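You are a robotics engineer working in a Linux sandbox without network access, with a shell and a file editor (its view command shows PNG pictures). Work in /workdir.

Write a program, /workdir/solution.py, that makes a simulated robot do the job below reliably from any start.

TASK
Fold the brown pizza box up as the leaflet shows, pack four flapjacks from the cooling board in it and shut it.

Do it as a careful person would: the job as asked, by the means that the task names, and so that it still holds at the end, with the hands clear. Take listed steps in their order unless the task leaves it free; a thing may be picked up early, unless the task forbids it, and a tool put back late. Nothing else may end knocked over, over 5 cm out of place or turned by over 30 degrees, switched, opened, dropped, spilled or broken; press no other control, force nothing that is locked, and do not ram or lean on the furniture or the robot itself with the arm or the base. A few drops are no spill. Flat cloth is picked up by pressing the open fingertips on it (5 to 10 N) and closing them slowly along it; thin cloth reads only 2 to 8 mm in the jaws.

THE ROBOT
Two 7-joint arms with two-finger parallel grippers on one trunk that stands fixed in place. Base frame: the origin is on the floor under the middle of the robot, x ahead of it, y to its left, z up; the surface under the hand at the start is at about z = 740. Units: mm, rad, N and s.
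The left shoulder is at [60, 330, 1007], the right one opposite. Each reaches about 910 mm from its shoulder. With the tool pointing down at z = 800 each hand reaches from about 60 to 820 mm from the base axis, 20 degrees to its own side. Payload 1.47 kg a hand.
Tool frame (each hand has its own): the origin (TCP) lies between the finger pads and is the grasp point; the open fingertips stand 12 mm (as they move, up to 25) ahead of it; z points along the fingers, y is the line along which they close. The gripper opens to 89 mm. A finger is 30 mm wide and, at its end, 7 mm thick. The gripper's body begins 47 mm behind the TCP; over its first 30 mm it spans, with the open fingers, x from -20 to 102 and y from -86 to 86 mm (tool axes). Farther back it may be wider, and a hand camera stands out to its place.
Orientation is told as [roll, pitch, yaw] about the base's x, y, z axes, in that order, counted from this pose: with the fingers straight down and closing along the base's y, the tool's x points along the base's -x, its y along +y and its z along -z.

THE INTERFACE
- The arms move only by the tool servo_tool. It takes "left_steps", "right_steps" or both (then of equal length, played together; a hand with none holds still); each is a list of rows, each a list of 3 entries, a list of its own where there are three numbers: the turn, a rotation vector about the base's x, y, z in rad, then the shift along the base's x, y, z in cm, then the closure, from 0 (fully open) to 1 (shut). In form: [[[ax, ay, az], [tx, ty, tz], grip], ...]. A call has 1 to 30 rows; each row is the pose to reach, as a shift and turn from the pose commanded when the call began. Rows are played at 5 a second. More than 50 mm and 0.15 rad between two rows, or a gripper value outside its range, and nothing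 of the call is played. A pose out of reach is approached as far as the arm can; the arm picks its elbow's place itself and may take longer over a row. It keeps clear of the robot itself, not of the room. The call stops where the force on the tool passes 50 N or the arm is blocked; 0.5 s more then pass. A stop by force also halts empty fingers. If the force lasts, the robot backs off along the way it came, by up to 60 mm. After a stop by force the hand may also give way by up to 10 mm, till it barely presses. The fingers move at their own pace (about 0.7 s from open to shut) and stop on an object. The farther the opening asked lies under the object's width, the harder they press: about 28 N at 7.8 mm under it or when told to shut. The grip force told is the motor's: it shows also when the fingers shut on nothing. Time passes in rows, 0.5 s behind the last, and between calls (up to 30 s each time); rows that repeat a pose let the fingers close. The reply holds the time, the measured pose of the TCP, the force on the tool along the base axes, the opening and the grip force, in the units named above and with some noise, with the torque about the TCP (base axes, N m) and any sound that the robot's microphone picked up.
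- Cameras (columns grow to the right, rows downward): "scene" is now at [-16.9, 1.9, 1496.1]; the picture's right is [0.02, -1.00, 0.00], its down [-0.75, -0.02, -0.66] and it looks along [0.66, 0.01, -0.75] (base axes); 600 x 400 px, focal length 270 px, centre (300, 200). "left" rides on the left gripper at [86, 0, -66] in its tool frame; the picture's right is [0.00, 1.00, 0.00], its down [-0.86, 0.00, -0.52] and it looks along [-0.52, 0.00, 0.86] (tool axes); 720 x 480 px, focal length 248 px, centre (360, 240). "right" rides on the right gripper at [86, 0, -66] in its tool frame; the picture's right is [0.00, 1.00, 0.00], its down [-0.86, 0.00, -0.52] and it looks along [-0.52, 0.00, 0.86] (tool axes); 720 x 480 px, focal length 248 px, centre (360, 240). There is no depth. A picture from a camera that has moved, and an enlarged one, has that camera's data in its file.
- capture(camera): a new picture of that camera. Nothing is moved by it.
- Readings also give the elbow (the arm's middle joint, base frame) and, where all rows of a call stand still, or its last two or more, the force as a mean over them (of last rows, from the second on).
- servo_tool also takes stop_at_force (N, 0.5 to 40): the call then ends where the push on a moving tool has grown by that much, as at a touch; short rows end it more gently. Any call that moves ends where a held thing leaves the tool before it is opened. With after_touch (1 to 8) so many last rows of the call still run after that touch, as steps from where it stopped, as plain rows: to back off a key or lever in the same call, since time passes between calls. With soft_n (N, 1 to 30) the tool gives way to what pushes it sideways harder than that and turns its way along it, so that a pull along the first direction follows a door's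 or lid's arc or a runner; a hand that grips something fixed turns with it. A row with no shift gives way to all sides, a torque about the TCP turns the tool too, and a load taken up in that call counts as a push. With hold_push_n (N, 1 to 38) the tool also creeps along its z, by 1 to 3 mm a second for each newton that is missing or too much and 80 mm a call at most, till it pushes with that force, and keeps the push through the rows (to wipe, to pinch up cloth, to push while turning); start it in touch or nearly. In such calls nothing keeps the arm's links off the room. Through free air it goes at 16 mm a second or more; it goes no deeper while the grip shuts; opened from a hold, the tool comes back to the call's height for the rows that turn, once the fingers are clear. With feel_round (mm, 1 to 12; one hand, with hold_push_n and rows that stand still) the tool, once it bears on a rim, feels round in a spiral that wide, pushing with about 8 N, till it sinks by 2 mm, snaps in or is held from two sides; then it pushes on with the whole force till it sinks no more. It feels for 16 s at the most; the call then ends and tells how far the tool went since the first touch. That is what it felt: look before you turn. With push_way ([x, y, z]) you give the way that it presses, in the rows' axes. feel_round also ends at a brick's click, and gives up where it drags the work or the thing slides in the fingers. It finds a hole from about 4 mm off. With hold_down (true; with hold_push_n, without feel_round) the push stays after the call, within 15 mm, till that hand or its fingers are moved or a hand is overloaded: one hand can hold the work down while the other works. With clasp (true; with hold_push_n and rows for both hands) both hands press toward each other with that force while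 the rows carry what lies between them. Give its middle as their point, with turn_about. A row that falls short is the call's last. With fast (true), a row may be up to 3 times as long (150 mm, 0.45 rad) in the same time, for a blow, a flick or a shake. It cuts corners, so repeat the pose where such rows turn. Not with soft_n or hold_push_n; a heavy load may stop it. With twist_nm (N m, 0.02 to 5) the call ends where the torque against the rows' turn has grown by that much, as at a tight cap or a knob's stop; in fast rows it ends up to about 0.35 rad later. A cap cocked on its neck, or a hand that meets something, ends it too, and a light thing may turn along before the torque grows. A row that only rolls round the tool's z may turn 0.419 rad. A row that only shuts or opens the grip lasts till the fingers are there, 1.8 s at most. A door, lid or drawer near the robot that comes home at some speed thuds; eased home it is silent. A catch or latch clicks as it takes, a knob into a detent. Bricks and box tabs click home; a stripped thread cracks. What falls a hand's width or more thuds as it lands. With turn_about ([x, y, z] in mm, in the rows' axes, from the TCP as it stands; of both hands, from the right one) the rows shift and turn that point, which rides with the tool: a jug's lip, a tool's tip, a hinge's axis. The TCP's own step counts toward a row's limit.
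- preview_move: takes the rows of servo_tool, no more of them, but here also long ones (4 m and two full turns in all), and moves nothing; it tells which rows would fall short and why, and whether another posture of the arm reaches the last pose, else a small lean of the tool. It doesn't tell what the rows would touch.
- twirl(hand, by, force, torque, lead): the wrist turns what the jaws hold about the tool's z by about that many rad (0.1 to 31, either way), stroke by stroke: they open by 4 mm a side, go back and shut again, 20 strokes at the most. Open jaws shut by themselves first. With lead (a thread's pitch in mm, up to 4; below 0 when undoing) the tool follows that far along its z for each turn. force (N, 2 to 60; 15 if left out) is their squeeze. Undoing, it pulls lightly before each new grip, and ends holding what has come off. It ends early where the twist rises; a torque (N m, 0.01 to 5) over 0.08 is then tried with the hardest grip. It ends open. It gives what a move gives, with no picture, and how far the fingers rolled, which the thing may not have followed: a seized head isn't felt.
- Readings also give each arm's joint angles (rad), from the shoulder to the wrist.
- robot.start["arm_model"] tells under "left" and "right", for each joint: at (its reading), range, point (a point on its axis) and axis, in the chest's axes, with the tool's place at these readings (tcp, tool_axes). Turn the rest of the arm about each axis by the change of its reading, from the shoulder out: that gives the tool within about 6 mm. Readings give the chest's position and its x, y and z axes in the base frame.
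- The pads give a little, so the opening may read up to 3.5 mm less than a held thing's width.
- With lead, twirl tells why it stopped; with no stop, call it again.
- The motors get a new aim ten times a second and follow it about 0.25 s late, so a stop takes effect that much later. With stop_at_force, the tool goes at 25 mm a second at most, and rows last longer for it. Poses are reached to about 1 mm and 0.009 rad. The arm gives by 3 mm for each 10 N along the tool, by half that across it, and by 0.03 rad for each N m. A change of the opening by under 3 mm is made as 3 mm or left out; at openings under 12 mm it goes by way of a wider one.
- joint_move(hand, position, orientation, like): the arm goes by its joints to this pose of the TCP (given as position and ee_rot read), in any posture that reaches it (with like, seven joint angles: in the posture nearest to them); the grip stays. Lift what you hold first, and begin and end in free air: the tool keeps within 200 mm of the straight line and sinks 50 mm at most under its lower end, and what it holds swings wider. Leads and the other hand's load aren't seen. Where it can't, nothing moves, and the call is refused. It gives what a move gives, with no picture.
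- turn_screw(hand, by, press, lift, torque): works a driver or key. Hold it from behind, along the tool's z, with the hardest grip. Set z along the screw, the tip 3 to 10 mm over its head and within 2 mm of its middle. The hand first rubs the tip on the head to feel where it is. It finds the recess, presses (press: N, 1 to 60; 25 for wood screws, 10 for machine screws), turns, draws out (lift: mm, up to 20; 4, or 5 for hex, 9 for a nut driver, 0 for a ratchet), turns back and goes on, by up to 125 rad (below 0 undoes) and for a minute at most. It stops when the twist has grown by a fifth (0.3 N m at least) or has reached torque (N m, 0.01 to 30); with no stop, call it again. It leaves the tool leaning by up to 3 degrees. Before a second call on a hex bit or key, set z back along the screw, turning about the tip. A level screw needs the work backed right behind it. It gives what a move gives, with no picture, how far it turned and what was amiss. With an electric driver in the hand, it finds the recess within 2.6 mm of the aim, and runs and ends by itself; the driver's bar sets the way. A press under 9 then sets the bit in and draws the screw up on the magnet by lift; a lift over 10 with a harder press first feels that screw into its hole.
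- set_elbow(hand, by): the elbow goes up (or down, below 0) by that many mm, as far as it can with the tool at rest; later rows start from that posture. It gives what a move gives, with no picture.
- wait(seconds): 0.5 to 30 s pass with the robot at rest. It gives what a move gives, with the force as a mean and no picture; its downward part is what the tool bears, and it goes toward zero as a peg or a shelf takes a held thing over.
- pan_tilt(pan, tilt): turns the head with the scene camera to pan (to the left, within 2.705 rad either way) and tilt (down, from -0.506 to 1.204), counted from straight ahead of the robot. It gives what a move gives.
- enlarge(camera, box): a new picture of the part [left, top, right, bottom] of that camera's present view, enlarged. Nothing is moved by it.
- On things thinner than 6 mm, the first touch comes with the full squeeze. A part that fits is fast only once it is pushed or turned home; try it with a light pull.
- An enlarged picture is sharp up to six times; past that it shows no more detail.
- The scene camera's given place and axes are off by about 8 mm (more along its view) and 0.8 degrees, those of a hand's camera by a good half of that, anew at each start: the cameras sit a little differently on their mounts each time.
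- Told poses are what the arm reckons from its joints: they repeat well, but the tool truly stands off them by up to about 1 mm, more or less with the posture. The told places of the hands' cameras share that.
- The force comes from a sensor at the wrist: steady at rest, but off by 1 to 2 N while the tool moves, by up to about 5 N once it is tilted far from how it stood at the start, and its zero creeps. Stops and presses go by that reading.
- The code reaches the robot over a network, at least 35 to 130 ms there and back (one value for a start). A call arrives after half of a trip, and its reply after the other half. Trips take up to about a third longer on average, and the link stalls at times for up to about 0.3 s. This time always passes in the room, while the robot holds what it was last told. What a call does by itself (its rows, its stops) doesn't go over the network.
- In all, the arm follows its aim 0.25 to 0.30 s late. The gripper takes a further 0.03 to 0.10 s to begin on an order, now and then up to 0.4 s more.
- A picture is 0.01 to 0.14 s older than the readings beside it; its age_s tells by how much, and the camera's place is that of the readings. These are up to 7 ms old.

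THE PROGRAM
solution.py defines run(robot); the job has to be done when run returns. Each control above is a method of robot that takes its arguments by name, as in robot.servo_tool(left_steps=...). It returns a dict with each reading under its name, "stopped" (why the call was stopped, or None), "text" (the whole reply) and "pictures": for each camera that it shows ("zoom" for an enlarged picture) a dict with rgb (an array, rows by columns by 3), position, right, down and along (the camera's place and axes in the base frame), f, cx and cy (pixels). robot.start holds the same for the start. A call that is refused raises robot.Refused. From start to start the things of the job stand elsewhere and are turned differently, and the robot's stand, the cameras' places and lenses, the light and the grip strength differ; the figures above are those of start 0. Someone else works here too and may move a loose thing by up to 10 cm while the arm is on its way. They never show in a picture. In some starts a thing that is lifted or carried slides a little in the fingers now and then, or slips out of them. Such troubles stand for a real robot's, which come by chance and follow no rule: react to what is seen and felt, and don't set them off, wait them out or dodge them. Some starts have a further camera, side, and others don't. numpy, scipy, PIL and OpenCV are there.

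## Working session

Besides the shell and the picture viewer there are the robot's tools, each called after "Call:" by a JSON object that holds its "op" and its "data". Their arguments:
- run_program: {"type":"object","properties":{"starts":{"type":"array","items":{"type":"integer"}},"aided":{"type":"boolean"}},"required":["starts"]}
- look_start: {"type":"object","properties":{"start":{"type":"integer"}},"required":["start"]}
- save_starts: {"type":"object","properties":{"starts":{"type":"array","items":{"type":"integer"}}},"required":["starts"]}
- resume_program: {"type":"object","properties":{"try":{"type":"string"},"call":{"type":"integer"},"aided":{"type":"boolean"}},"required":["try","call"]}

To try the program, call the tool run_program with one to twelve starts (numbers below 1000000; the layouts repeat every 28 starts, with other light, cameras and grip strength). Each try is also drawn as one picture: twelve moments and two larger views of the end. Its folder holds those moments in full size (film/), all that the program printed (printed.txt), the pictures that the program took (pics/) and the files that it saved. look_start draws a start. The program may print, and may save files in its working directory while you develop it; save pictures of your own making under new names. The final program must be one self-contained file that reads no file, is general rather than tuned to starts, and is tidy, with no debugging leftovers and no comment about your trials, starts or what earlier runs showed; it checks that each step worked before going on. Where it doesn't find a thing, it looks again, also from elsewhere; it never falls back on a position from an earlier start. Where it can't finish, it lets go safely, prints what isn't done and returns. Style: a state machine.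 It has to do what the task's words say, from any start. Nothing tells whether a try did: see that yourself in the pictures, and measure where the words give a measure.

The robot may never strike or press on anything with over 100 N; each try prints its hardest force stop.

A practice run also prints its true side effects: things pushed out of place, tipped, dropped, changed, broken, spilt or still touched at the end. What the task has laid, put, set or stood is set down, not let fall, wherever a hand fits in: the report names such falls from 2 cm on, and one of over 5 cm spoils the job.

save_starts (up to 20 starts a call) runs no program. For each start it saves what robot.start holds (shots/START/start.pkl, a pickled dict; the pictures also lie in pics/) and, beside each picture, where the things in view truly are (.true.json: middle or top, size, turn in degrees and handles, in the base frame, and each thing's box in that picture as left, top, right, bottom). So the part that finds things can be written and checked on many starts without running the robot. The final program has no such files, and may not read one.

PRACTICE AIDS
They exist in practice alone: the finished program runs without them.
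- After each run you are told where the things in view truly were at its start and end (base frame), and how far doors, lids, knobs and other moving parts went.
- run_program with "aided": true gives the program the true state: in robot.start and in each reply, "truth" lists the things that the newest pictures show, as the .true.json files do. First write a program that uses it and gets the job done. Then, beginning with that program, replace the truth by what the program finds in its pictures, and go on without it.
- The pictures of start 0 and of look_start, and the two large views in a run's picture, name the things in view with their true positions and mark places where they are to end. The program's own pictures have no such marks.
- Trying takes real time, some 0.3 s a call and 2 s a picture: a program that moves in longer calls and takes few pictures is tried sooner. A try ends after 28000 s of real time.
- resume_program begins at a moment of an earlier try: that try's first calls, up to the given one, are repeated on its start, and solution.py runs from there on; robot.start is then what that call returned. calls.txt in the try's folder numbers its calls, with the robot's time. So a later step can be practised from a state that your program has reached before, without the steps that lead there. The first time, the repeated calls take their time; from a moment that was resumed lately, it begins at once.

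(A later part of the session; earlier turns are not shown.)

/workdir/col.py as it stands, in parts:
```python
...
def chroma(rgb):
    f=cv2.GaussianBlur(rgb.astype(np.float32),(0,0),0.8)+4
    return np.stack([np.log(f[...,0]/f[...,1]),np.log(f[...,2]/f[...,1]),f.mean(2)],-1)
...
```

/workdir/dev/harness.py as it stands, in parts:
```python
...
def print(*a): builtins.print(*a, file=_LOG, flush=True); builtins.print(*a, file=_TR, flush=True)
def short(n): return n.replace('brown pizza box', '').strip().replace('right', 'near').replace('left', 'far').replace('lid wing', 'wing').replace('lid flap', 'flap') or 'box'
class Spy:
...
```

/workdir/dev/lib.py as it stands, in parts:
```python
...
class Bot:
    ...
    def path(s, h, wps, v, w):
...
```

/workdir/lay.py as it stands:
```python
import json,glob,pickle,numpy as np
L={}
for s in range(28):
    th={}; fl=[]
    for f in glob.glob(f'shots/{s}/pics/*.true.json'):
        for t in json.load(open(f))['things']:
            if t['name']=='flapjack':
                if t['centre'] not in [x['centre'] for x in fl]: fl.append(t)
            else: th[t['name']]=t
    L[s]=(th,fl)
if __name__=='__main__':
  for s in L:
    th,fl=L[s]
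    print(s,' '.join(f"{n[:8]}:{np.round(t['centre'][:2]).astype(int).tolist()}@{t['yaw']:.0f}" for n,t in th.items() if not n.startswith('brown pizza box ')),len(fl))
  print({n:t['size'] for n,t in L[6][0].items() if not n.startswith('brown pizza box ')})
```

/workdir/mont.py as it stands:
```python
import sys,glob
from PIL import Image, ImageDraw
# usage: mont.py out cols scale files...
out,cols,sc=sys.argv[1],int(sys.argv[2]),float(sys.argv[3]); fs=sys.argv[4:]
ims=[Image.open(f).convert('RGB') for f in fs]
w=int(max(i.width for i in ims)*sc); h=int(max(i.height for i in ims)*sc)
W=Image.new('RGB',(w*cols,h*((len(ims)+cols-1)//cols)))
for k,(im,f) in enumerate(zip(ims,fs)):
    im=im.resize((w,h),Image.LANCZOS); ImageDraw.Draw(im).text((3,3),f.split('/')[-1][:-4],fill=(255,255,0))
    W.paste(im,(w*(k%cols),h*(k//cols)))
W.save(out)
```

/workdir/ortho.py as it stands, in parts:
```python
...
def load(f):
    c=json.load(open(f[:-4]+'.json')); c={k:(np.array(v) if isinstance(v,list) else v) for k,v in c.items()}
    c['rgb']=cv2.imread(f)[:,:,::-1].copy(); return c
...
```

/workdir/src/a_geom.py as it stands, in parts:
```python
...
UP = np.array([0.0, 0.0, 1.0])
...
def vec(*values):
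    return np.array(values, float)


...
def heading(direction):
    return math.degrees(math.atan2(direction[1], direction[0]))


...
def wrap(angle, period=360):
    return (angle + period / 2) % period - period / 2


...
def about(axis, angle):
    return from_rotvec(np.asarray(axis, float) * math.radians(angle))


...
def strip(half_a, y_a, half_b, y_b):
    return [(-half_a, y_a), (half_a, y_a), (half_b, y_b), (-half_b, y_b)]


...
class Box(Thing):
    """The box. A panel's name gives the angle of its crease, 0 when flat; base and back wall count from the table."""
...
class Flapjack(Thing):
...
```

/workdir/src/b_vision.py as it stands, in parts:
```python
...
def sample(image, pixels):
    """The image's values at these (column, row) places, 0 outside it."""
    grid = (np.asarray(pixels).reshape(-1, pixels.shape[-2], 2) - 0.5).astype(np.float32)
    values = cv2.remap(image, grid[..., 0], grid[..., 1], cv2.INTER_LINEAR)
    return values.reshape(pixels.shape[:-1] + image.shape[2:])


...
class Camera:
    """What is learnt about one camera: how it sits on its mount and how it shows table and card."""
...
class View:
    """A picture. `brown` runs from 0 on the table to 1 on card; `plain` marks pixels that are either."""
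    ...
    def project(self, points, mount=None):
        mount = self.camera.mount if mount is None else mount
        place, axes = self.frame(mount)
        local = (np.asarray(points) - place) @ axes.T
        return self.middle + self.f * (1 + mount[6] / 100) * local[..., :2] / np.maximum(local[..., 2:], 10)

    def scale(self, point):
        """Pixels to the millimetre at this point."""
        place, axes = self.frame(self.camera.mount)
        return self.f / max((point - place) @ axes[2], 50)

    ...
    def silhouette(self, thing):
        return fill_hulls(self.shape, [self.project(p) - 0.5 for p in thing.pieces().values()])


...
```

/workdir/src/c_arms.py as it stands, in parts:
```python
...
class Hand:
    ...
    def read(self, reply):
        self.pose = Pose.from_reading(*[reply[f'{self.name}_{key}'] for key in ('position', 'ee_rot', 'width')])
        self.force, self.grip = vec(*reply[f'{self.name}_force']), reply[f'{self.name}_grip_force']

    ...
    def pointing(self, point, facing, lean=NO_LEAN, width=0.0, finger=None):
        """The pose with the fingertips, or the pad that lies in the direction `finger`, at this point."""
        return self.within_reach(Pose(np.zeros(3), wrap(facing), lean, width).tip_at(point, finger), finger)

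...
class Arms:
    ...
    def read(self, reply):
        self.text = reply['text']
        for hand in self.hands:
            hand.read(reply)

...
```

```bash
cd /workdir; grep -n "^def " dev/steps.py | tail -50; sed -n 520,704p dev/steps.py
```

```text
150:def ear(b, h, s, e, end=140):
161:def press(b, h, x, y, R, w, n, z=3, bias=(0, 0)):
168:def edgelift(b, h, f, n, L, force=12, crack=38, top=50):
187:def press(b, h, x, y, R, w, n, z=3, bias=(0, 0)):
197:def side(b, s, peak=150):
211:def front_crease(b):
225:def front_up(b, z0):
233:def sync(b, h):
237:def release(b, h, dz=40):
240:def front_lift(b, s=1, force=7, top=32):
258:def front_roll(b, z0):
272:def front_lift(b, force=4.5, top=44):
289:def fine(b, cam, keys):
292:def front_lift(b, force=5, top=48):
313:def front_lift(b, force=5, top=70):
331:def front_roll(b, z0):
356:def lift2(b, h, f, n, L, force, first, top, K=()):
370:def side(b, s, peak=170):
386:def lift2(b, h, f, n, L, force, first, top, K=()):
400:def side(b, s, peak=170):
416:def side(b, s, peak=160):
428:def ear(b, h, s, e, end=150):
439:def tray(b):
456:def shift_box(b, centre, yaw):
463:def tab(b, O, out, cam, L, K, peak=178):
478:def frame(b, O, out, cam):
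484:def flatten(b, O, out, cam, K, peak=178):
493:def crack(b, O, out, cam, L, K):
498:def flatten(b, O, out, cam, K, peak=178, lean=8):
507:def raise_lid(b):
519:def lidpt(a, phi, r, n=0):
522:def raise_lid(b):
533:def raise_lid(b):
542:def close_lid(b, a0, p0):
554:def close_lid(b, a0, p0):
565:def close_lid(b, a0, p0):
575:def close_lid(b, a0):
586:def flatten(b, O, out, cam, K, peak=178, lean=8):
594:def flatten(b, O, out, cam, K, peak=178, lean=8, w=88.8):
603:def close_lid(b, a0):
615:def jacks(b):
618:def pack(b, t, x, y):
633:def pack(b, t, x, y, under):
646:def straddle(b, P, lam, w=88.8):
649:def lam_for(phi, P=(79.5, 38)):
653:def flap_pt(phi, psi, r, n=1.5):
656:def guide(b, P, lam=55):
659:def crack_lid(b):
669:def shut(b):
684:def step6(b, centre, yaw):
    a, t = rad(a), rad(a + phi)
    return V(76.5 + 48.1 * math.cos(a) + r * math.cos(t) + n * math.sin(t), 1.5 + 48.1 * math.sin(a) + r * math.sin(t) - n * math.cos(t))
def raise_lid(b):
    B, RB = b.B, b.RB
    R = tool(-90, 90, 45); O = V(0, 76.5, 1.5); q = V(75.5, 190, 18)
    def f(a, w, back=0):
        Q = rx(a); R1 = RB @ Q @ R; return tip(B(*(O + Q @ (q - O))), R1) - R1[:, 2] * back, R1, gw(w)
    b.go(right=[f(0, 30, 90)], w=0.14); b.go(right=[f(0, 30)], v=20)
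    b.go(right=[f(0, 0)] * 4); sh(b, 'pinch', 'right'); look(b)
    for A in ((10, 20, 30), (45, 60), (75, 90)):
        b.go(right=[f(a, 0) for a in A] + [(None,)], v=15, w=0.08); sh(b, A[-1], 'right'); print(b.extra()); look(b)
    b.go(right=[(None,)] * 20)
    b.go(right=[f(a, 0) for a in (75, 60, 48)] + [f(48, 30)] * 3 + [f(48, 30, 70)], v=20, w=0.1); look(b)
def raise_lid(b):
    B, RB = b.B, b.RB
    R = tool(-90, 90, 45); O = V(0, 76.5, 1.5); q = V(75.5, 190, 18)
    def f(a, w, back=0):
        Q = rx(a); R1 = RB @ Q @ R; return tip(B(*(O + Q @ (q - O))), R1) - R1[:, 2] * back, R1, gw(w)
    b.go(right=[f(0, 30, 90)], w=0.14); b.go(right=[f(0, 30)], v=20)
    b.go(right=[f(0, 0)] * 4); sh(b, 'pinch', 'right')
    b.go(right=[f(a, 0) for a in (10, 20, 30, 45, 62)] + [(None,)] * 15, v=15, w=0.08); sh(b, 62, 'right'); print(b.extra()); look(b)
    b.go(right=[f(a, 0) for a in (50, 35)] + [f(35, 30)] * 3 + [f(35, 30, 70)], v=20, w=0.1); look(b)
def close_lid(b, a0, p0):
    B, RB = b.B, b.RB
    R = RB @ tool(180, -90, 50)
    b.go(left=[(tip(B(0, -110, 110), R), R, 1), (tip(B(0, -70, 62), R),)], w=0.14)
    b.go(left=[(None,)] * 6, hold_push_n=8, hold_down=True, push_way=[0, 0, -1]); sh(b, 'hold', 'left'); look(b)
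    B, RB = b.B, b.RB
    def g(a, phi, lam, r=120, n=8):
        R1 = RB @ tool(180, 90, lam); P = lidpt(a, phi, r, n); return tip(B(0, *P), R1), R1, 1
    b.go(right=[g(a0, p0, 40, 190, 50), g(a0, p0, 40, 120, 30)], w=0.14); look(b)
    b.go(right=[g(a, p, 40) for a, p in zip(np.linspace(a0, 90, 4), np.linspace(p0, max(p0, 50), 4))] + [(None,)], v=20); sh(b, 'up', 'right'); print(b.extra()); look(b)
    release(b, 'left', 10); b.go(left=[(tip(B(0, -160, 100), R),)]); look(b)
    return g
def close_lid(b, a0, p0):
    B, RB = b.B, b.RB
    R = RB @ tool(0, 0, 38); p = tip(B(52, -73, 34), R)
    b.go(left=[(p - R[:, 2] * 110, RB @ tool(-90), gw(36)), (p - R[:, 2] * 90, R), (p,)], w=0.14); b.go(left=[(None, None, 1)] * 4); sh(b, 'pinch', 'left'); look(b)
    B, RB = b.B, b.RB
    def g(a, phi, lam, r=120, n=8):
        R1 = RB @ tool(180, 90, lam); P = lidpt(a, phi, r, n); return tip(B(0, *P), R1), R1, 1
    b.go(right=[g(a0, p0, 40, 190, 50), g(a0, p0, 40, 120, 30)], w=0.14); look(b)
    b.go(right=[g(a, p, 40) for a, p in zip(np.linspace(a0, 90, 4), np.linspace(p0, max(p0, 55), 4))] + [(None,)], v=20); sh(b, 'up', 'right'); print(b.extra()); look(b)
    b.go(left=[(None, None, gw(20))] * 3 + [(p - R[:, 2] * 90,)], v=20); look(b)
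    return g
def close_lid(b, a0, p0):
    B, RB = b.B, b.RB
    R = RB @ tool(-90, -90, 20); p = tip(B(0, -94, 32), R, 88.8)
    b.go(left=[(p + V(0, 0, 80), R, 0), (p,)], w=0.14)
    def g(a, phi, lam, r=120, n=8):
        R1 = b.RB @ tool(180, 90, lam); P = lidpt(a, phi, r, n); return tip(b.B(0, *P), R1), R1, 1
    b.go(right=[g(a0, p0, 40, 190, 50), g(a0, p0, 40, 135, 25)], w=0.14); look(b)
    b.go(right=[g(a, p, 40, r) for a, p, r in zip(np.linspace(a0, 90, 4), np.linspace(p0, max(p0, 60), 4), np.linspace(135, 112, 4))] + [(None,)], v=20); sh(b, 'up', 'right'); print(b.extra()); look(b)
    b.go(left=[(p - R[:, 2] * 90,)], v=20); look(b)
    return g
def close_lid(b, a0):
    B, RB = b.B, b.RB
    R = RB @ tool(-90, -90, 30); p = tip(B(0, -59, 62), R, 88.8)
    b.go(left=[(p + V(0, 0, 60), R, 0), (p,)], w=0.14)
    b.go(left=[(None,)] * 6, hold_push_n=10, hold_down=True, push_way=[0, 0, -1]); sh(b, 'hold', 'left'); look(b)
    def g(a, phi, lam, r=120, n=8):
        R1 = b.RB @ tool(180, 90, lam); P = lidpt(a, phi, r, n); return tip(b.B(0, *P), R1), R1, 1
    b.go(right=[(b.B(0, 300, 200), b.RB @ tool(180, 90, 30), 1), g(35, 0, 60, 200, 20), g(20, 0, 65, 170, 20), g(22, 0, 65, 125, 15)], w=0.14)
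    b.go(right=[g(a, 0, 55, 125) for a in (35, 50, 70, 90)] + [g(90, a, 55 - a / 2) for a in (15, 30, 45)] + [(None,)], v=20); sh(b, 'up', 'right'); print(b.extra()); look(b)
    release(b, 'left', 12); b.go(left=[(p + b.RB @ V(0, -80, 40),)]); look(b)
    return g
def flatten(b, O, out, cam, K, peak=178, lean=8):
    f0, n = frame(b, O, out, cam)
    f = lambda u, z, lam=3: f0(u + 7, z, lam, 0)
    def arc(th, r, lam=3):
        t = rad(th); return f(r * math.cos(t) + 1.5 * math.sin(t), 1.5 + r * math.sin(t) - 1.5 * math.cos(t), lam)
    b.go(right=[f(46, 70, lean), f(44, 18, lean)])
    b.go(right=[f(30, 20, lean), f(15, 26, lean), arc(90, 27, 5)] + [arc(t, np.interp(t, [120, 165], [28, 23])) for t in np.linspace(105, peak, 6)] + [(None,)] * 25, v=8); sh(b, 'over', 'right'); fine(b, 'right', K)
    b.go(right=[arc(peak - 20, 26), arc(95, 32), arc(70, 35), f(40, 75)], v=15); fine(b, 'right', K)
def flatten(b, O, out, cam, K, peak=178, lean=8, w=88.8):
    f, n = frame(b, O, out, cam)
    def arc(th, r, lam=3, w=w):
        t = rad(th); return f(r * math.cos(t) + 1.5 * math.sin(t), 1.5 + r * math.sin(t) - 1.5 * math.cos(t), lam, w)
    b.go(right=[f(42, 70, lean), f(40, 19, lean)])
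    b.go(right=[f(28, 22, lean), f(15, 27, lean), arc(90, 29, 5, 88.8)], v=10)
    if w < 88: b.go(right=[arc(90, 29, 5, x) for x in np.linspace(88, w, 6)], v=10)
    b.go(right=[arc(t, np.interp(t, [120, 165], [29, 27])) for t in np.linspace(105, peak, 6)] + [(None,)] * 25, v=8); sh(b, 'over', 'right'); fine(b, 'right', K)
    b.go(right=[arc(peak - 20, 28), arc(95, 32), arc(70, 35), f(40, 75, 3, w)], v=15); fine(b, 'right', K)
def close_lid(b, a0):
    B, RB = b.B, b.RB
    R = RB @ tool(180); p = tip(B(0, -73, 30), R)
    b.go(left=[(p + V(0, 0, 80), R, gw(36)), (p,)], w=0.14); b.go(left=[(None, None, 1)] * 4); sh(b, 'hold', 'left'); look(b)
    def g(a, phi, lam, r=120, n=8):
        R1 = b.RB @ tool(180, 90, lam); P = lidpt(a, phi, r, n); return tip(b.B(0, *P), R1), R1, 1
    b.go(right=[(b.B(0, 300, 200), b.RB @ tool(180, 90, 30), 1), g(35, 0, 60, 200, 20), g(20, 0, 65, 170, 20), g(22, 0, 65, 125, 15)], w=0.14)
    b.go(right=[g(a, 0, 55, 125) for a in (35, 50, 70, 90)] + [g(90, a, 55 - a / 2) for a in (15, 27)] + [(None,)] * 5, v=20); sh(b, 'up', 'right'); print(b.extra()); look(b)
    R = RB @ tool(180, -90, 20)
    b.go(left=[(None, None, gw(24))] * 3 + [(p + V(0, 0, 35),), (tip(B(0, -100, 65), R), R, 1), (tip(B(0, -88, 35), R),)], v=20); look(b)
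    b.go(right=[g(90, a, 55 - a / 2, r) for a, r in ((40, 116), (55, 112))] + [(None,)], v=12); sh(b, 55, 'right'); print(b.extra()); look(b)
    return g
def jacks(b):
    r = b.r.capture(camera='left')
    return [t for t in r['truth'] if t['name'] == 'flapjack']
def pack(b, t, x, y):
    c = V(*t['centre']); az = t['yaw'] % 180 - 180
    az = az if az < -20 else az + 180
    R = tool(az)
    b.go(left=[(c + V(0, 0, 120), R, gw(58))], w=0.14); b.go(left=[(c + V(0, 0, 17), R, gw(58))], v=20)
    for w in (48, 44, 41, 38, 35):
        b.go(left=[(None, None, gw(w))] * 2); print(w, b.last['left_width'], b.last['left_grip_force'], b.F('left'))
        if b.last['left_grip_force'] > 2: break
    b.carry = True
    b.go(left=[(c + V(0, 0, 110),)] + [(None,)] * 3, v=20); print('up', b.last['left_width'], b.last['left_grip_force'], b.F('left'), b.extra())
    R = b.RB @ tool(-90)
    b.go(left=[(b.B(x, y, 120), R)], w=0.1)
    b.go(left=[(b.B(x, y, 3 + 9 + 17 + 1), R), (None,)], v=15); print('down', b.last['left_width'], b.last['left_grip_force'], b.F('left'), b.extra())
    b.carry = False
    b.go(left=[(None, None, gw(48))] * 2 + [(b.B(x, y, 120),)], v=20); print(b.extra())
def pack(b, t, x, y, under):
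    c = V(*t['centre']); az = t['yaw'] % 180
    R = tool(az)
    b.go(left=[(c + V(0, 0, 120), R, gw(58))], w=0.14); b.go(left=[(c + V(0, 0, 17), R, gw(58))], v=20)
    for w in (50, 45, 42 - under):
        b.go(left=[(None, None, gw(w))] * 2); print(w, b.last['left_width'], b.last['left_grip_force'], b.F('left'))
    b.carry = True
    b.go(left=[(c + V(0, 0, 110),)] + [(None,)] * 3, v=20); print('up', b.last['left_width'], b.last['left_grip_force'], b.F('left'), b.extra())
    R = b.RB @ tool(-90)
    b.go(left=[(b.B(x, y, 120), R)], w=0.1)
    b.go(left=[(b.B(x, y, 3 + 9 + 17 + 1), R), (None,), (None,)], v=15); print('down', b.last['left_width'], b.last['left_grip_force'], b.F('left'), b.extra())
    b.carry = False
    b.go(left=[(None, None, gw(48))] * 2 + [(b.B(x, y, 120),)], v=20); print(b.extra())
def straddle(b, P, lam, w=88.8):
    R = b.RB @ tool(180, 90, lam); sd = np.sign(tool(180, 90, lam)[1, 1])
    return fing(b.B(0, *P), R, w, sd), R, gw(w)
def lam_for(phi, P=(79.5, 38)):
    L = np.arange(0, 80, 0.25); t = np.radians(L); n = V(math.cos(rad(phi)), math.sin(rad(phi)))
    d = np.minimum(*[(P[0] - k * np.cos(t) - 76.5) * n[0] + (P[1] + k * np.sin(t) - 49.6) * n[1] for k in (88.8, 95.8)])
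    return L[np.argmin(abs(d - 1.5))]
def flap_pt(phi, psi, r, n=1.5):
    a, t = rad(phi), rad(phi + psi)
    return V(76.5 - 143.1 * math.sin(a) - r * math.sin(t) + n * math.cos(t), 49.6 + 143.1 * math.cos(a) + r * math.cos(t) + n * math.sin(t))
def guide(b, P, lam=55):
    R = b.RB @ tool(180, -90, lam)
    return tip(b.B(0, P[0] - 7 * math.cos(rad(lam)), P[1] - 7 * math.sin(rad(lam))), R), R, 1
def crack_lid(b):
    B, RB = b.B, b.RB
    R = RB @ tool(180); p = tip(B(0, -73, 30), R)
    b.go(left=[(p + V(0, 0, 80), R, gw(36)), (p,)], w=0.14); b.go(left=[(None, None, 1)] * 4); sh(b, 'hold', 'left'); look(b)
    def g(a, phi, lam, r=120, n=8):
        R1 = b.RB @ tool(180, 90, lam); P = lidpt(a, phi, r, n); return tip(b.B(0, *P), R1), R1, 1
    b.go(right=[(b.B(0, 300, 200), b.RB @ tool(180, 90, 30), 1), g(35, 0, 60, 200, 20), g(20, 0, 65, 170, 20), g(22, 0, 65, 125, 15)], w=0.14)
    b.go(right=[g(a, 0, 55, 125) for a in (35, 50, 70, 90)] + [g(90, a, 55) for a in (15, 27)] + [(None,)] * 10, v=20); sh(b, 'up', 'right'); print(b.extra()); look(b)
    b.go(right=[g(90, 5, 55), g(65, 5, 55), g(40, 0, 60, 125, 20)], v=25); look(b)
    b.go(left=[(None, None, gw(24))] * 3 + [(p + V(0, 0, 50),)], v=20); look(b)
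def shut(b):
    b.go(left=[guide(b, (-110, 90)), guide(b, (-90, 42)), guide(b, (-79, 42))], w=0.14, v=25); look(b)
    b.go(right=[straddle(b, (230, 45), 65)], w=0.14); look(b)
    b.go(right=[straddle(b, (79.5, 38), 65), (None,)], v=15); sh(b, 'in', 'right'); look(b)
    b.go(right=[straddle(b, (79.5, 38), l) for l in np.linspace(60, lam_for(68), 8)] + [(None,)], v=15); sh(b, 68, 'right'); look(b)
    b.go(left=[guide(b, (-105, 50)), guide(b, flap_pt(68, 65, 33, 14))], v=15); look(b)
    b.go(left=[guide(b, flap_pt(68, p, 33)) for p in (70, 80, 90, 100, 108)] + [(None,)], v=6); sh(b, 'flap', 'left'); look(b)
    for phi, psi, r in ((73, 103, 26), (79, 99, 15)):
        b.go(left=[guide(b, flap_pt(phi, psi, r))] * 2, right=[straddle(b, (79.5, 38), lam_for(phi))] * 2, v=5, w=0.04); sh(b, phi, 'left'); look(b)
    b.go(left=[guide(b, (-95, 66)), guide(b, (-90, 42)), guide(b, (-80, 42))], v=15); look(b)
    for phi in (85, 90, 93):
        b.go(right=[straddle(b, (79.5, 38), lam_for(phi))] * 2, w=0.04); sh(b, phi, 'right'); print(b.extra()); look(b)
    b.go(right=[(None,)] * 20); 
    b.go(right=[(b.cmd['right'][0] + b.RB @ V(0, 10, 10),), (b.cmd['right'][0] + b.RB @ V(0, 30, 100),)], v=10); look(b)
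    b.last = b.r.wait(seconds=10); look(b)
def step6(b, centre, yaw):
    R = tool(180); q = V(0, -73, 30)
    b.go(left=[(tip(b.B(0, -73, 90), b.RB @ R), b.RB @ R, gw(45)), (tip(b.B(*q), b.RB @ R),)])
    b.go(left=[(None, None, 1)] * 4); sh(b, 'pinch', 'left')
    R1 = rz(yaw); B = lambda *p: V(*centre, 740) + R1 @ V(*p); O = V(0, -78, 0)
    def L(t): return tip(B(*(O + rx(t) @ (q - O))), R1 @ rx(t) @ R), R1 @ rx(t) @ R
    def g(a, phi, lam, r=120, n=8, x=0):
        Rr = R1 @ tool(180, 90, lam); P = lidpt(a, phi, r, n); return tip(B(x, *P), Rr), Rr, 1
    b.go(left=[L(0)], v=25, w=0.08)
    b.go(left=[L(12)], right=[g(20, 0, 40, 250, 0)], v=25, w=0.1); look(b, 110)
    b.go(right=[g(8, 0, 55, 200, 0), g(8, 0, 55, 160, 0)], v=20); look(b, 110)
    b.go(left=[L(0)], right=[g(20, 0, 55, 160, 6)], v=10, w=0.05); look(b, 110)
    b.go(right=[g(a, 0, 55, r) for a, r in ((35, 150), (50, 135), (70, 125), (90, 120))] + [g(90, 6, 55)], v=25); sh(b, 'up', 'right'); look(b, 110)
    b.go(right=[g(70, 0, 55), g(50, 0, 55), g(30, 0, 55, 150), g(35, 0, 40, 220)], v=35); look(b, 110)
    def top(a, r, lam=30):
        Rr = R1 @ tool(180, 90, lam); P = lidpt(a, 0, r, -6); return tip(B(0, *P), Rr), Rr, 1
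    b.go(right=[top(65, 220), top(60, 165), top(45, 165), top(30, 165), top(15, 150), top(1, 135)] + [(None,)] * 25, v=30); sh(b, 'flat', 'right'); look(b, 110)
    b.go(right=[top(20, 150), top(40, 165), top(60, 165)], v=30); look(b, 110)
    b.go(right=[top(30, 165), top(15, 150), top(0, 135)], v=30); look(b, 110)
    b.go(left=[(None, None, gw(45))] * 3); look(b, 110)
    b.go(left=[(b.cmd['left'][0] + R1 @ V(0, 20, 140),)], v=15); look(b, 110)
```

```bash
cd /workdir; ls -d runs/060_start* | wc -l; F=""; for d in $(ls -d runs/060_start* | head -12); do f=$(ls $d/pics/*_left.png | tail -1); F="$F $f"; done; echo $F; python3 mont.py /tmp/m.png 3 0.7 $F
```

```text
10
runs/060_start0/pics/023_left.png runs/060_start1/pics/024_left.png runs/060_start12/pics/028_left.png runs/060_start17/pics/023_left.png runs/060_start22/pics/000_left.png runs/060_start24/pics/028_left.png runs/060_start26/pics/023_left.png runs/060_start5/pics/024_left.png runs/060_start7/pics/024_left.png runs/060_start8/pics/029_left.png
```

View /tmp/m.png

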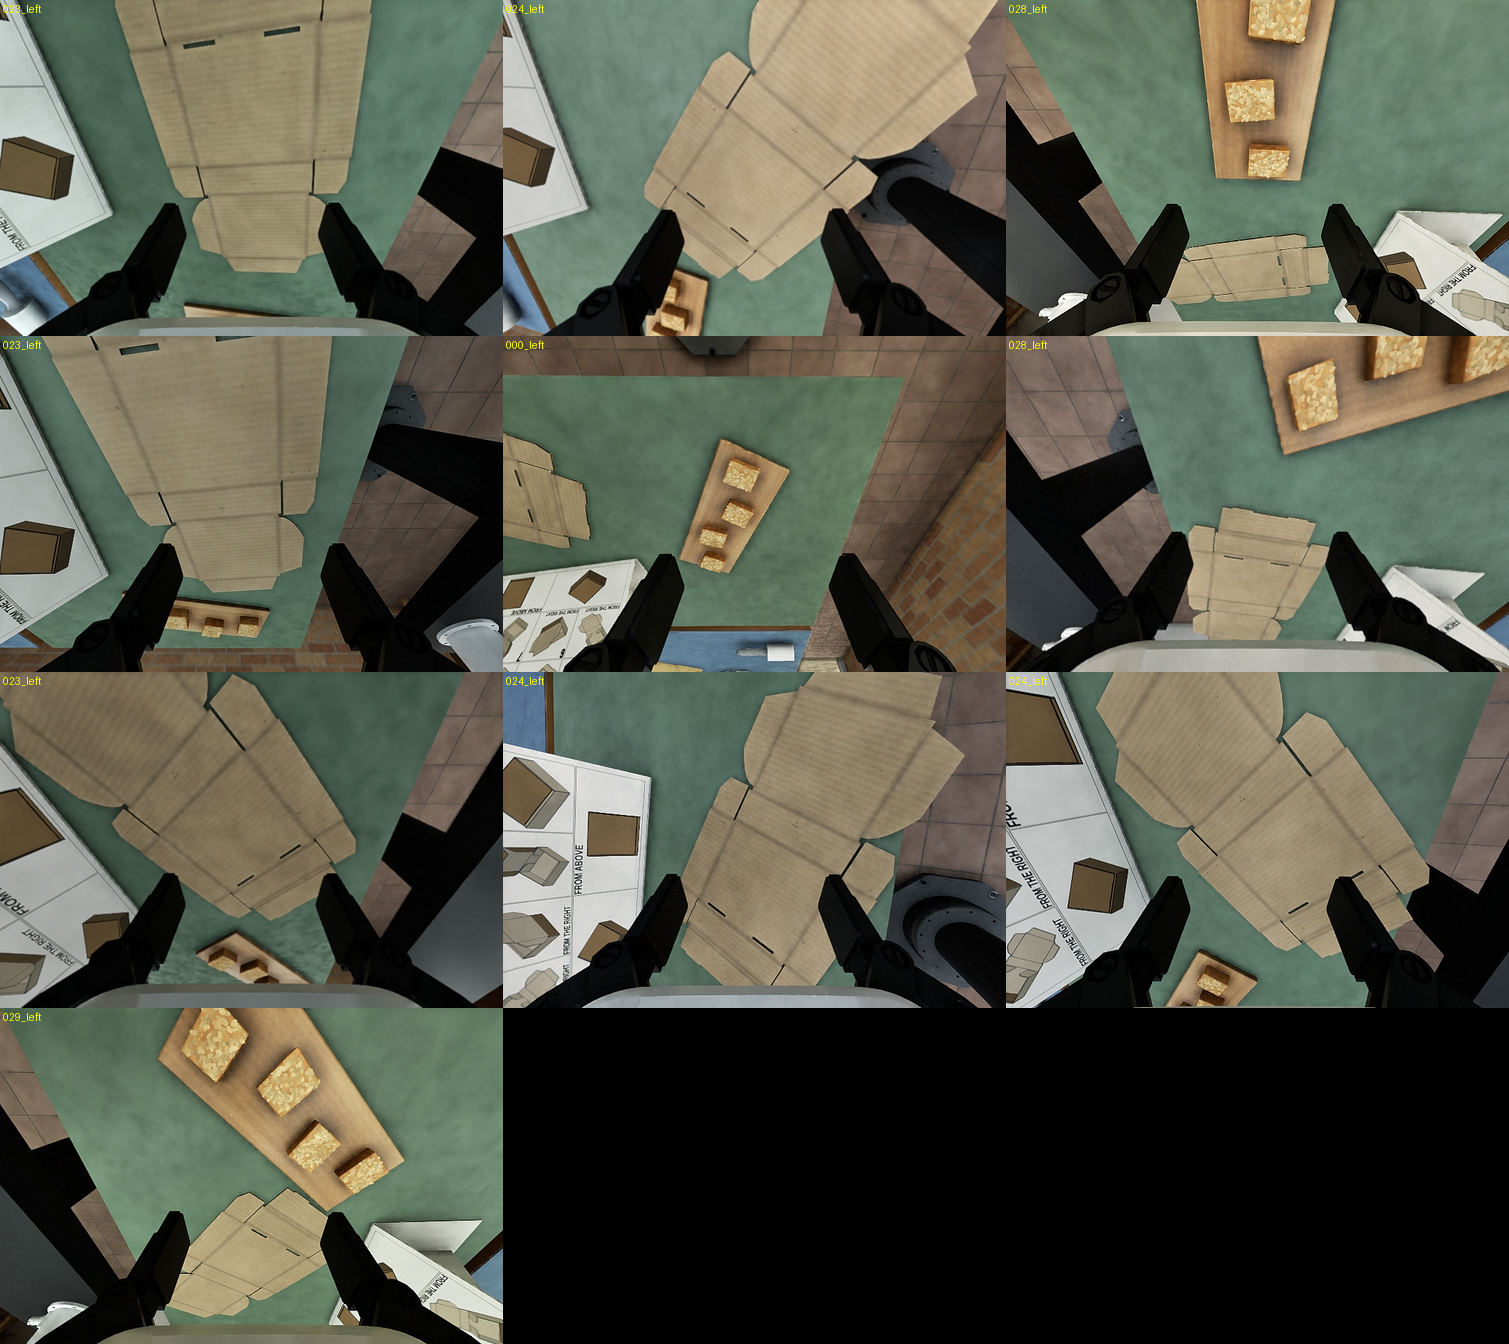

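```bash
cd /workdir; ls runs/060_start0 runs/060_start0/pics; cat runs/060_start0/pics/023_left.json | head -c 900; echo; python3 - <<'P'
import json
m=json.load(open('runs/060_start12/meta.json'))
for e in m: print(e['n'],e['cam'],e['kind'],len([t for t in e['truth'] if t['name']=='flapjack']), list(e.keys()))
print([t for t in m[-1]['truth'] if t['name'] in('flapjack','cooling board')][:5])
P
cat t_search.py | head -30; ls shots/0 shots/0/pics
```

```text
runs/060_start0:
calls.txt
film
film.png
log.txt
meta.json
pics
printed.txt
solution.py

runs/060_start0/pics:
000_left.json
000_left.png
000_right.json
000_right.png
000_scene.json
000_scene.png
006_scene.json
006_scene.png
007_zoom.json
007_zoom.png
009_right.json
009_right.png
012_right.json
012_right.png
014_right.json
014_right.png
018_left.json
018_left.png
021_left.json
021_left.png
023_left.json
023_left.png
{"position": [570.0, -268.5, 963.4], "right": [-0.9949, -0.0091, -0.1007], "down": [-0.0516, 0.9026, 0.4273], "along": [0.087, 0.4303, -0.8985], "f": 247.7, "cx": 360.0, "cy": 240.0, "age_s": 0.04}
4 scene scene 4 ['n', 'cam', 'kind', 'truth', 'box', 'state', 'where', 'mounts']
5 scene zoom 4 ['n', 'cam', 'kind', 'truth', 'box', 'state', 'where', 'mounts']
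7 right right 4 ['n', 'cam', 'kind', 'truth', 'box', 'state', 'where', 'mounts']
9 right right 4 ['n', 'cam', 'kind', 'truth', 'box', 'state', 'where', 'mounts']
11 right right 4 ['n', 'cam', 'kind', 'truth', 'box', 'state', 'where', 'mounts']
14 left left 4 ['n', 'cam', 'kind', 'truth', 'box', 'state', 'where', 'mounts']
16 left left 4 ['n', 'cam', 'kind', 'truth', 'box', 'state', 'where', 'mounts']
18 left left 4 ['n', 'cam', 'kind', 'truth', 'box', 'state', 'where', 'mounts']
21 left left 4 ['n', 'cam', 'kind', 'truth', 'box', 'state', 'where', 'mounts']
23 left left 4 ['n', 'cam', 'kind', 'truth', 'box', 'state', 'where', 'mounts']
[{'name': 'flapjack', 'centre': [576.0, 151.0, 759.0], 'size': [52.0, 42.0, 18.0], 'yaw': 177.0, 'tilt': 0, 'foot_top_z': [750.0, 768.0]}, {'name': 'flapjack', 'centre': [560.0, 383.0, 759.0], 'size': [52.0, 42.0, 18.0], 'yaw': -179.0, 'tilt': 0, 'foot_top_z': [750.0, 768.0]}, {'name': 'flapjack', 'centre': [581.0, 305.0, 759.0], 'size': [52.0, 42.0, 18.0], 'yaw': 174.0, 'tilt': 0, 'foot_top_z': [750.0, 768.0]}, {'name': 'flapjack', 'centre': [554.0, 229.0, 759.0], 'size': [52.0, 42.0, 18.0], 'yaw': -176.0, 'tilt': 0, 'foot_top_z': [750.0, 768.0]}, {'name': 'cooling board', 'centre': [568.0, 268.0, 745.0], 'size': [130.0, 310.0, 10.0], 'yaw': 178.0, 'tilt': 0, 'foot_top_z': [740.0, 750.0]}]
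exec(open('src/a_geom.py').read()); exec(open('src/b_vision.py').read())
import pickle,time
from lay import L
for s in range(28):
    d=pickle.load(open(f'shots/{s}/start.pkl','rb')); t=L[s][0]['brown pizza box']; t0=time.time()
    out=[]
    for cam in ('scene','right'):
        v=View(Camera(0.8,8),d['pictures'][cam])
        b,sc=search(v,Box(),range(0,360,4))
        b,o=fit([v],b)
        out.append('%s sc %.2f err %5.1f %5.1f %5.1f m %d/%d'%(cam,sc,b['x']-t['centre'][0],b['y']-t['centre'][1],wrap(b['yaw']-t['yaw']),o[0].matched,o[0].seen))
        if cam=='scene': out.append('edge %.0f'%Room(v,b).edge)
    print(s,*out,'%.1fs'%(time.time()-t0))
shots/0:
pics
start.pkl

shots/0/pics:
000_left.json
000_left.png
000_left.true.json
000_right.json
000_right.png
000_right.true.json
000_scene.json
000_scene.png
000_scene.true.json
```

```bash
cd /workdir; cat > tl.py <<'P'
import json,glob,os,sys,pickle,time
for f in sorted(glob.glob('/workdir/src/[a-d]*.py')): exec(open(f).read())
from PIL import Image
np.set_printoptions(precision=1, suppress=True, linewidth=200)
def pic(path):
    p=json.load(open(path[:-4]+'.json')); p['rgb']=np.asarray(Image.open(path).convert('RGB')); return p
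def short(n): return n.replace('brown pizza box', '').strip().replace('right', 'near').replace('left', 'far').replace('lid wing', 'wing').replace('lid flap', 'flap') or 'box'
def load(run, want=lambda e: True):
    """yield (meta entry, View) of a run with the final mounts"""
    m=json.load(open(f'/workdir/runs/{run}/meta.json'))
    files=sorted([f for f in glob.glob(f'/workdir/runs/{run}/pics/*.png') if not os.path.basename(f).startswith('000_')],key=lambda f:int(os.path.basename(f).split('_')[0]))
    files=files[-len(m):]
    cams={k:Camera(1,1) for k in ('scene','left','right')}
    for k in cams: cams[k].mount=np.array(m[-1]['mounts'][k])
    for e,f in zip(m,files):
        assert f.endswith(e['kind']+'.png'),(f,e['kind'])
        if want(e) or cams[e['cam']].card is None:
            p=pic(f); v=View(cams[e['cam']],p); v.rgb=p['rgb']; v.file=f
            if want(e): yield e,v
def truebox(e):
    t={short(x['name']):x for x in e['truth']}
    if 'box' not in t: return None
    return Box(x=t['box']['centre'][0],y=t['box']['centre'][1],yaw=t['box']['yaw'],**{k:v['now'] for k,v in t.items() if 'now' in v})
P
cat > t1.py <<'P'
exec(open('tl.py').read())
ims=[]
for run in ('060_start12','060_start24','060_start8'):
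    e,v=list(load(run,lambda e:e['cam']=='left'))[-1]
    t=[t for t in e['truth'] if t['name']=='flapjack']
    rgb=v.rgb.astype(np.float32)+4
    g=np.log(rgb[...,1]); b=np.log(rgb[...,2]/rgb[...,1]); a=np.log(rgb[...,0]/rgb[...,1])
    def n(x,lo,hi): return np.repeat(np.clip((x-lo)/(hi-lo)*255,0,255)[...,None],3,2)
    im=np.hstack([v.rgb,n(a,0,0.5),n(b,-0.8,-0.2),n(a+b,-0.45,0.1)])
    w=im.shape[1]//4
    ims.append(np.hstack([im[:300,k*w+200:k*w+620] for k in range(4)]))
Image.fromarray(np.vstack(ims).astype(np.uint8)).save('/tmp/m.png')
P
python3 t1.py
```

```text
(no output)
```

View /tmp/m.png

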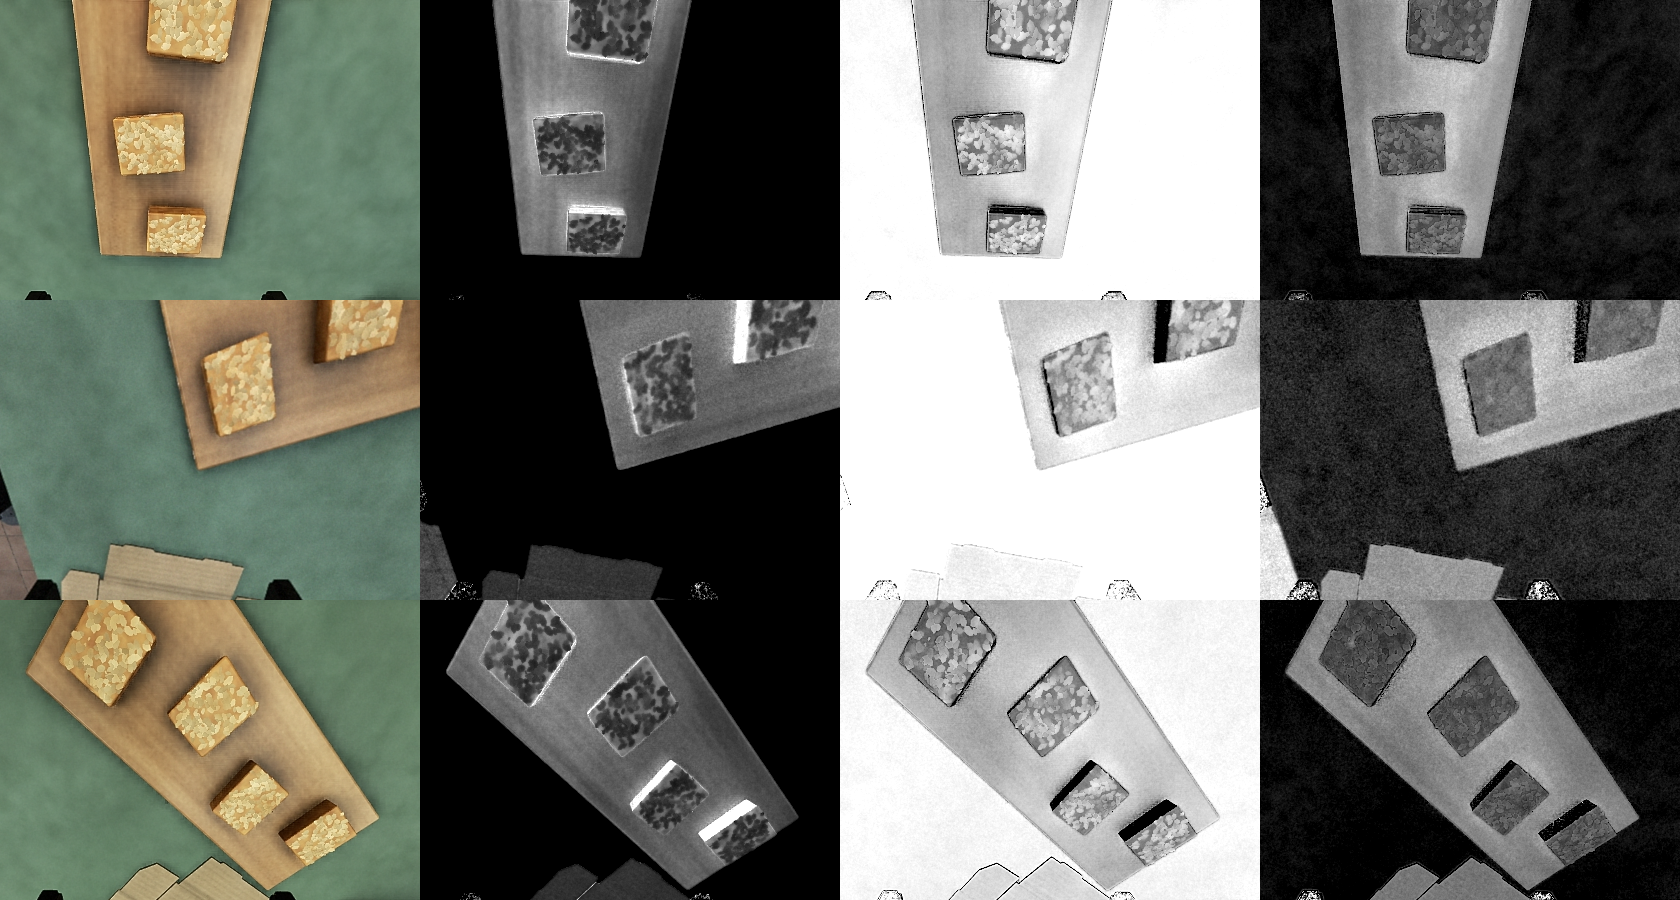

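```bash
cd /workdir; ls -la /tmp/m.png tl.py t1.py
```

```text
-rw-r--r-- 1 agent agent 1478059 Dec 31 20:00 /tmp/m.png
-rw-r--r-- 1 agent agent     640 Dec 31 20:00 t1.py
-rw-r--r-- 1 agent agent    1447 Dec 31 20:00 tl.py
```

```bash
cd /workdir; cat > t1.py <<'P'
exec(open('tl.py').read())
def stats(v,truth,tag):
    s=v.chroma.sum(2)-v.camera.card.sum()
    T=[t for t in truth if t['name']=='flapjack']; B=[t for t in truth if t['name']=='cooling board']
    if not T or not B: return
    def pts(t,hx,hy,z):
        g=np.stack(np.meshgrid(np.linspace(-hx,hx,20),np.linspace(-hy,hy,20)),-1).reshape(-1,2)
        return np.c_[g,np.zeros(len(g))]@about(UP,t['yaw']).T+vec(*t['centre'][:2],z)
    top=v.project(np.vstack([pts(t,14,10,768) for t in T])); bd=v.project(pts(B[0],60,145,750))
    m=sum(v.silhouette(Flapjack(x=t['centre'][0],y=t['centre'][1],yaw=t['yaw'],z=10)) for t in T); m=cv2.dilate(m,np.ones((9,9),np.uint8)).astype(np.float32)
    ok=lambda p:p[(sample(v.brown,p)>0.6)&(sample(v.bright,p)>30)]
    top=ok(top); bd=ok(bd); bd=bd[sample(m,bd)==0] if len(bd) else bd
    if len(top)<200 or len(bd)<50: return
    q=lambda im,p:np.round(np.percentile(sample(im,p),[10,50,90])*100).astype(int)
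    print(tag,'top',q(s,top),'board',q(s,bd),'brown',q(v.brown,top),q(v.brown,bd),'span',np.round((v.camera.card-v.camera.table)*100),'sc %.1f'%v.scale(vec(*B[0]['centre'])))
for run in ('060_start12','060_start24','060_start8'):
    e,v=list(load(run,lambda e:e['cam']=='left'))[-1]; stats(v,e['truth'],run)
for s in range(28):
    d=pickle.load(open(f'shots/{s}/start.pkl','rb')); tr=json.load(open(f'shots/{s}/pics/000_left.true.json'))
    tr=tr['things'] if isinstance(tr,dict) else tr
    try: v=View(Camera(1,1),d['pictures']['left'])
    except Trouble: continue
    stats(v,tr,s)
P
python3 t1.py
```

```text
060_start12 top [-14  -9  -5] board [-2  3 10] brown [ 99 109 132] [112 139 151] span [33. -6.] sc 1.3
060_start24 top [-12  -9  -6] board [1 5 9] brown [103 113 139] [121 131 146] span [34. -9.] sc 1.5
060_start8 top [-11  -8  -5] board [0 3 7] brown [ 97 109 133] [111 127 140] span [33. -8.] sc 1.1
5 top [-12  -9  -7] board [-4  0  3] brown [102 110 118] [113 123 133] span [35. -8.] sc 0.6
7 top [-12  -9  -6] board [-2  1  4] brown [100 111 123] [114 127 142] span [34. -8.] sc 0.5
8 top [-11  -8  -5] board [-2  2  3] brown [ 97 106 119] [109 123 134] span [34. -6.] sc 0.6
10 top [-13 -10  -7] board [-3  3 10] brown [ 93 102 117] [104 124 136] span [36. -7.] sc 0.7
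12 top [-12  -9  -5] board [-4  2  6] brown [ 97 105 114] [112 125 136] span [35. -7.] sc 0.5
13 top [-16 -13 -10] board [-9 -4  0] brown [ 88  94 100] [ 96 103 117] span [38. -6.] sc 0.5
14 top [-10  -7  -5] board [-2  3  7] brown [ 91  99 109] [101 115 128] span [34. -7.] sc 0.8
15 top [-14 -11  -8] board [-2  2  5] brown [ 93 106 120] [112 128 141] span [35. -7.] sc 0.6
18 top [-18 -15 -13] board [-15  -7  -6] brown [84 89 95] [ 84  93 104] span [37. -3.] sc 0.6
19 top [-17 -10  -5] board [-7 -2  4] brown [75 76 80] [ 74  87 110] span [34. -6.] sc 0.5
22 top [-11  -8  -6] board [0 4 7] brown [ 96 105 120] [112 123 133] span [36. -7.] sc 0.7
23 top [-10  -8  -5] board [-1  3  6] brown [ 96 106 117] [110 124 133] span [34. -8.] sc 0.7
25 top [-10  -8  -7] board [1 3 6] brown [ 88 103 116] [105 124 134] span [34. -7.] sc 0.6
26 top [-12  -9  -7] board [-1  2  7] brown [100 111 125] [113 128 139] span [36. -8.] sc 0.7
27 top [-10  -8  -5] board [-2  5  8] brown [101 108 116] [114 120 132] span [36. -8.] sc 0.6
```

```bash
cd /workdir; cat lay.py | head; cat > t1.py <<'P'
exec(open('tl.py').read())
h=Hand(None,'left',1)
for s in range(28):
    tr=json.load(open(f'shots/{s}/pics/000_scene.true.json')); tr=tr['things'] if isinstance(tr,dict) else tr
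    out=[]
    for t in tr:
        if t['name']!='flapjack': continue
        c=vec(*t['centre']); f=wrap(t['yaw']-40,180)+40
        need=[]
        for z in (752,830):
            tip=vec(c[0],c[1],z)
            p=h.pointing(tip,f,width=58); need.append(np.linalg.norm(p.lean))
        if need[0]>0 or need[1]>0: out.append('(%.0f,%.0f) f%.0f phi%.0f lean %.0f/%.0f'%(c[0],c[1],f,abs(wrap(heading(c-h.shoulder)-f,180)),*need))
    if out: print(s,*out)
P
python3 t1.py
```

```text
import json,glob,pickle,numpy as np
L={}
for s in range(28):
    th={}; fl=[]
    for f in glob.glob(f'shots/{s}/pics/*.true.json'):
        for t in json.load(open(f))['things']:
            if t['name']=='flapjack':
                if t['centre'] not in [x['centre'] for x in fl]: fl.append(t)
            else: th[t['name']]=t
    L[s]=(th,fl)
1 (776,216) f-8 phi1 lean 2/4 (756,-15) f-13 phi13 lean 14/15 (747,65) f-5 phi16 lean 5/6 (785,136) f-15 phi0 lean 8/9
3 (882,217) f91 phi81 lean 28/28 (806,189) f98 phi71 lean 10/11
5 (785,276) f-34 phi30 lean 3/4 (764,198) f-26 phi15 lean 1/2
6 (784,143) f87 phi79 lean 7/8
9 (775,223) f58 phi67 lean 2/3
16 (761,105) f3 phi21 lean 5/6
17 (763,233) f84 phi88 lean 0/1 (843,240) f76 phi83 lean 17/17
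18 (803,283) f59 phi63 lean 7/8
19 (801,197) f84 phi86 lean 9/10
21 (772,240) f67 phi74 lean 1/2
24 (830,349) f105 phi76 lean 13/13
```

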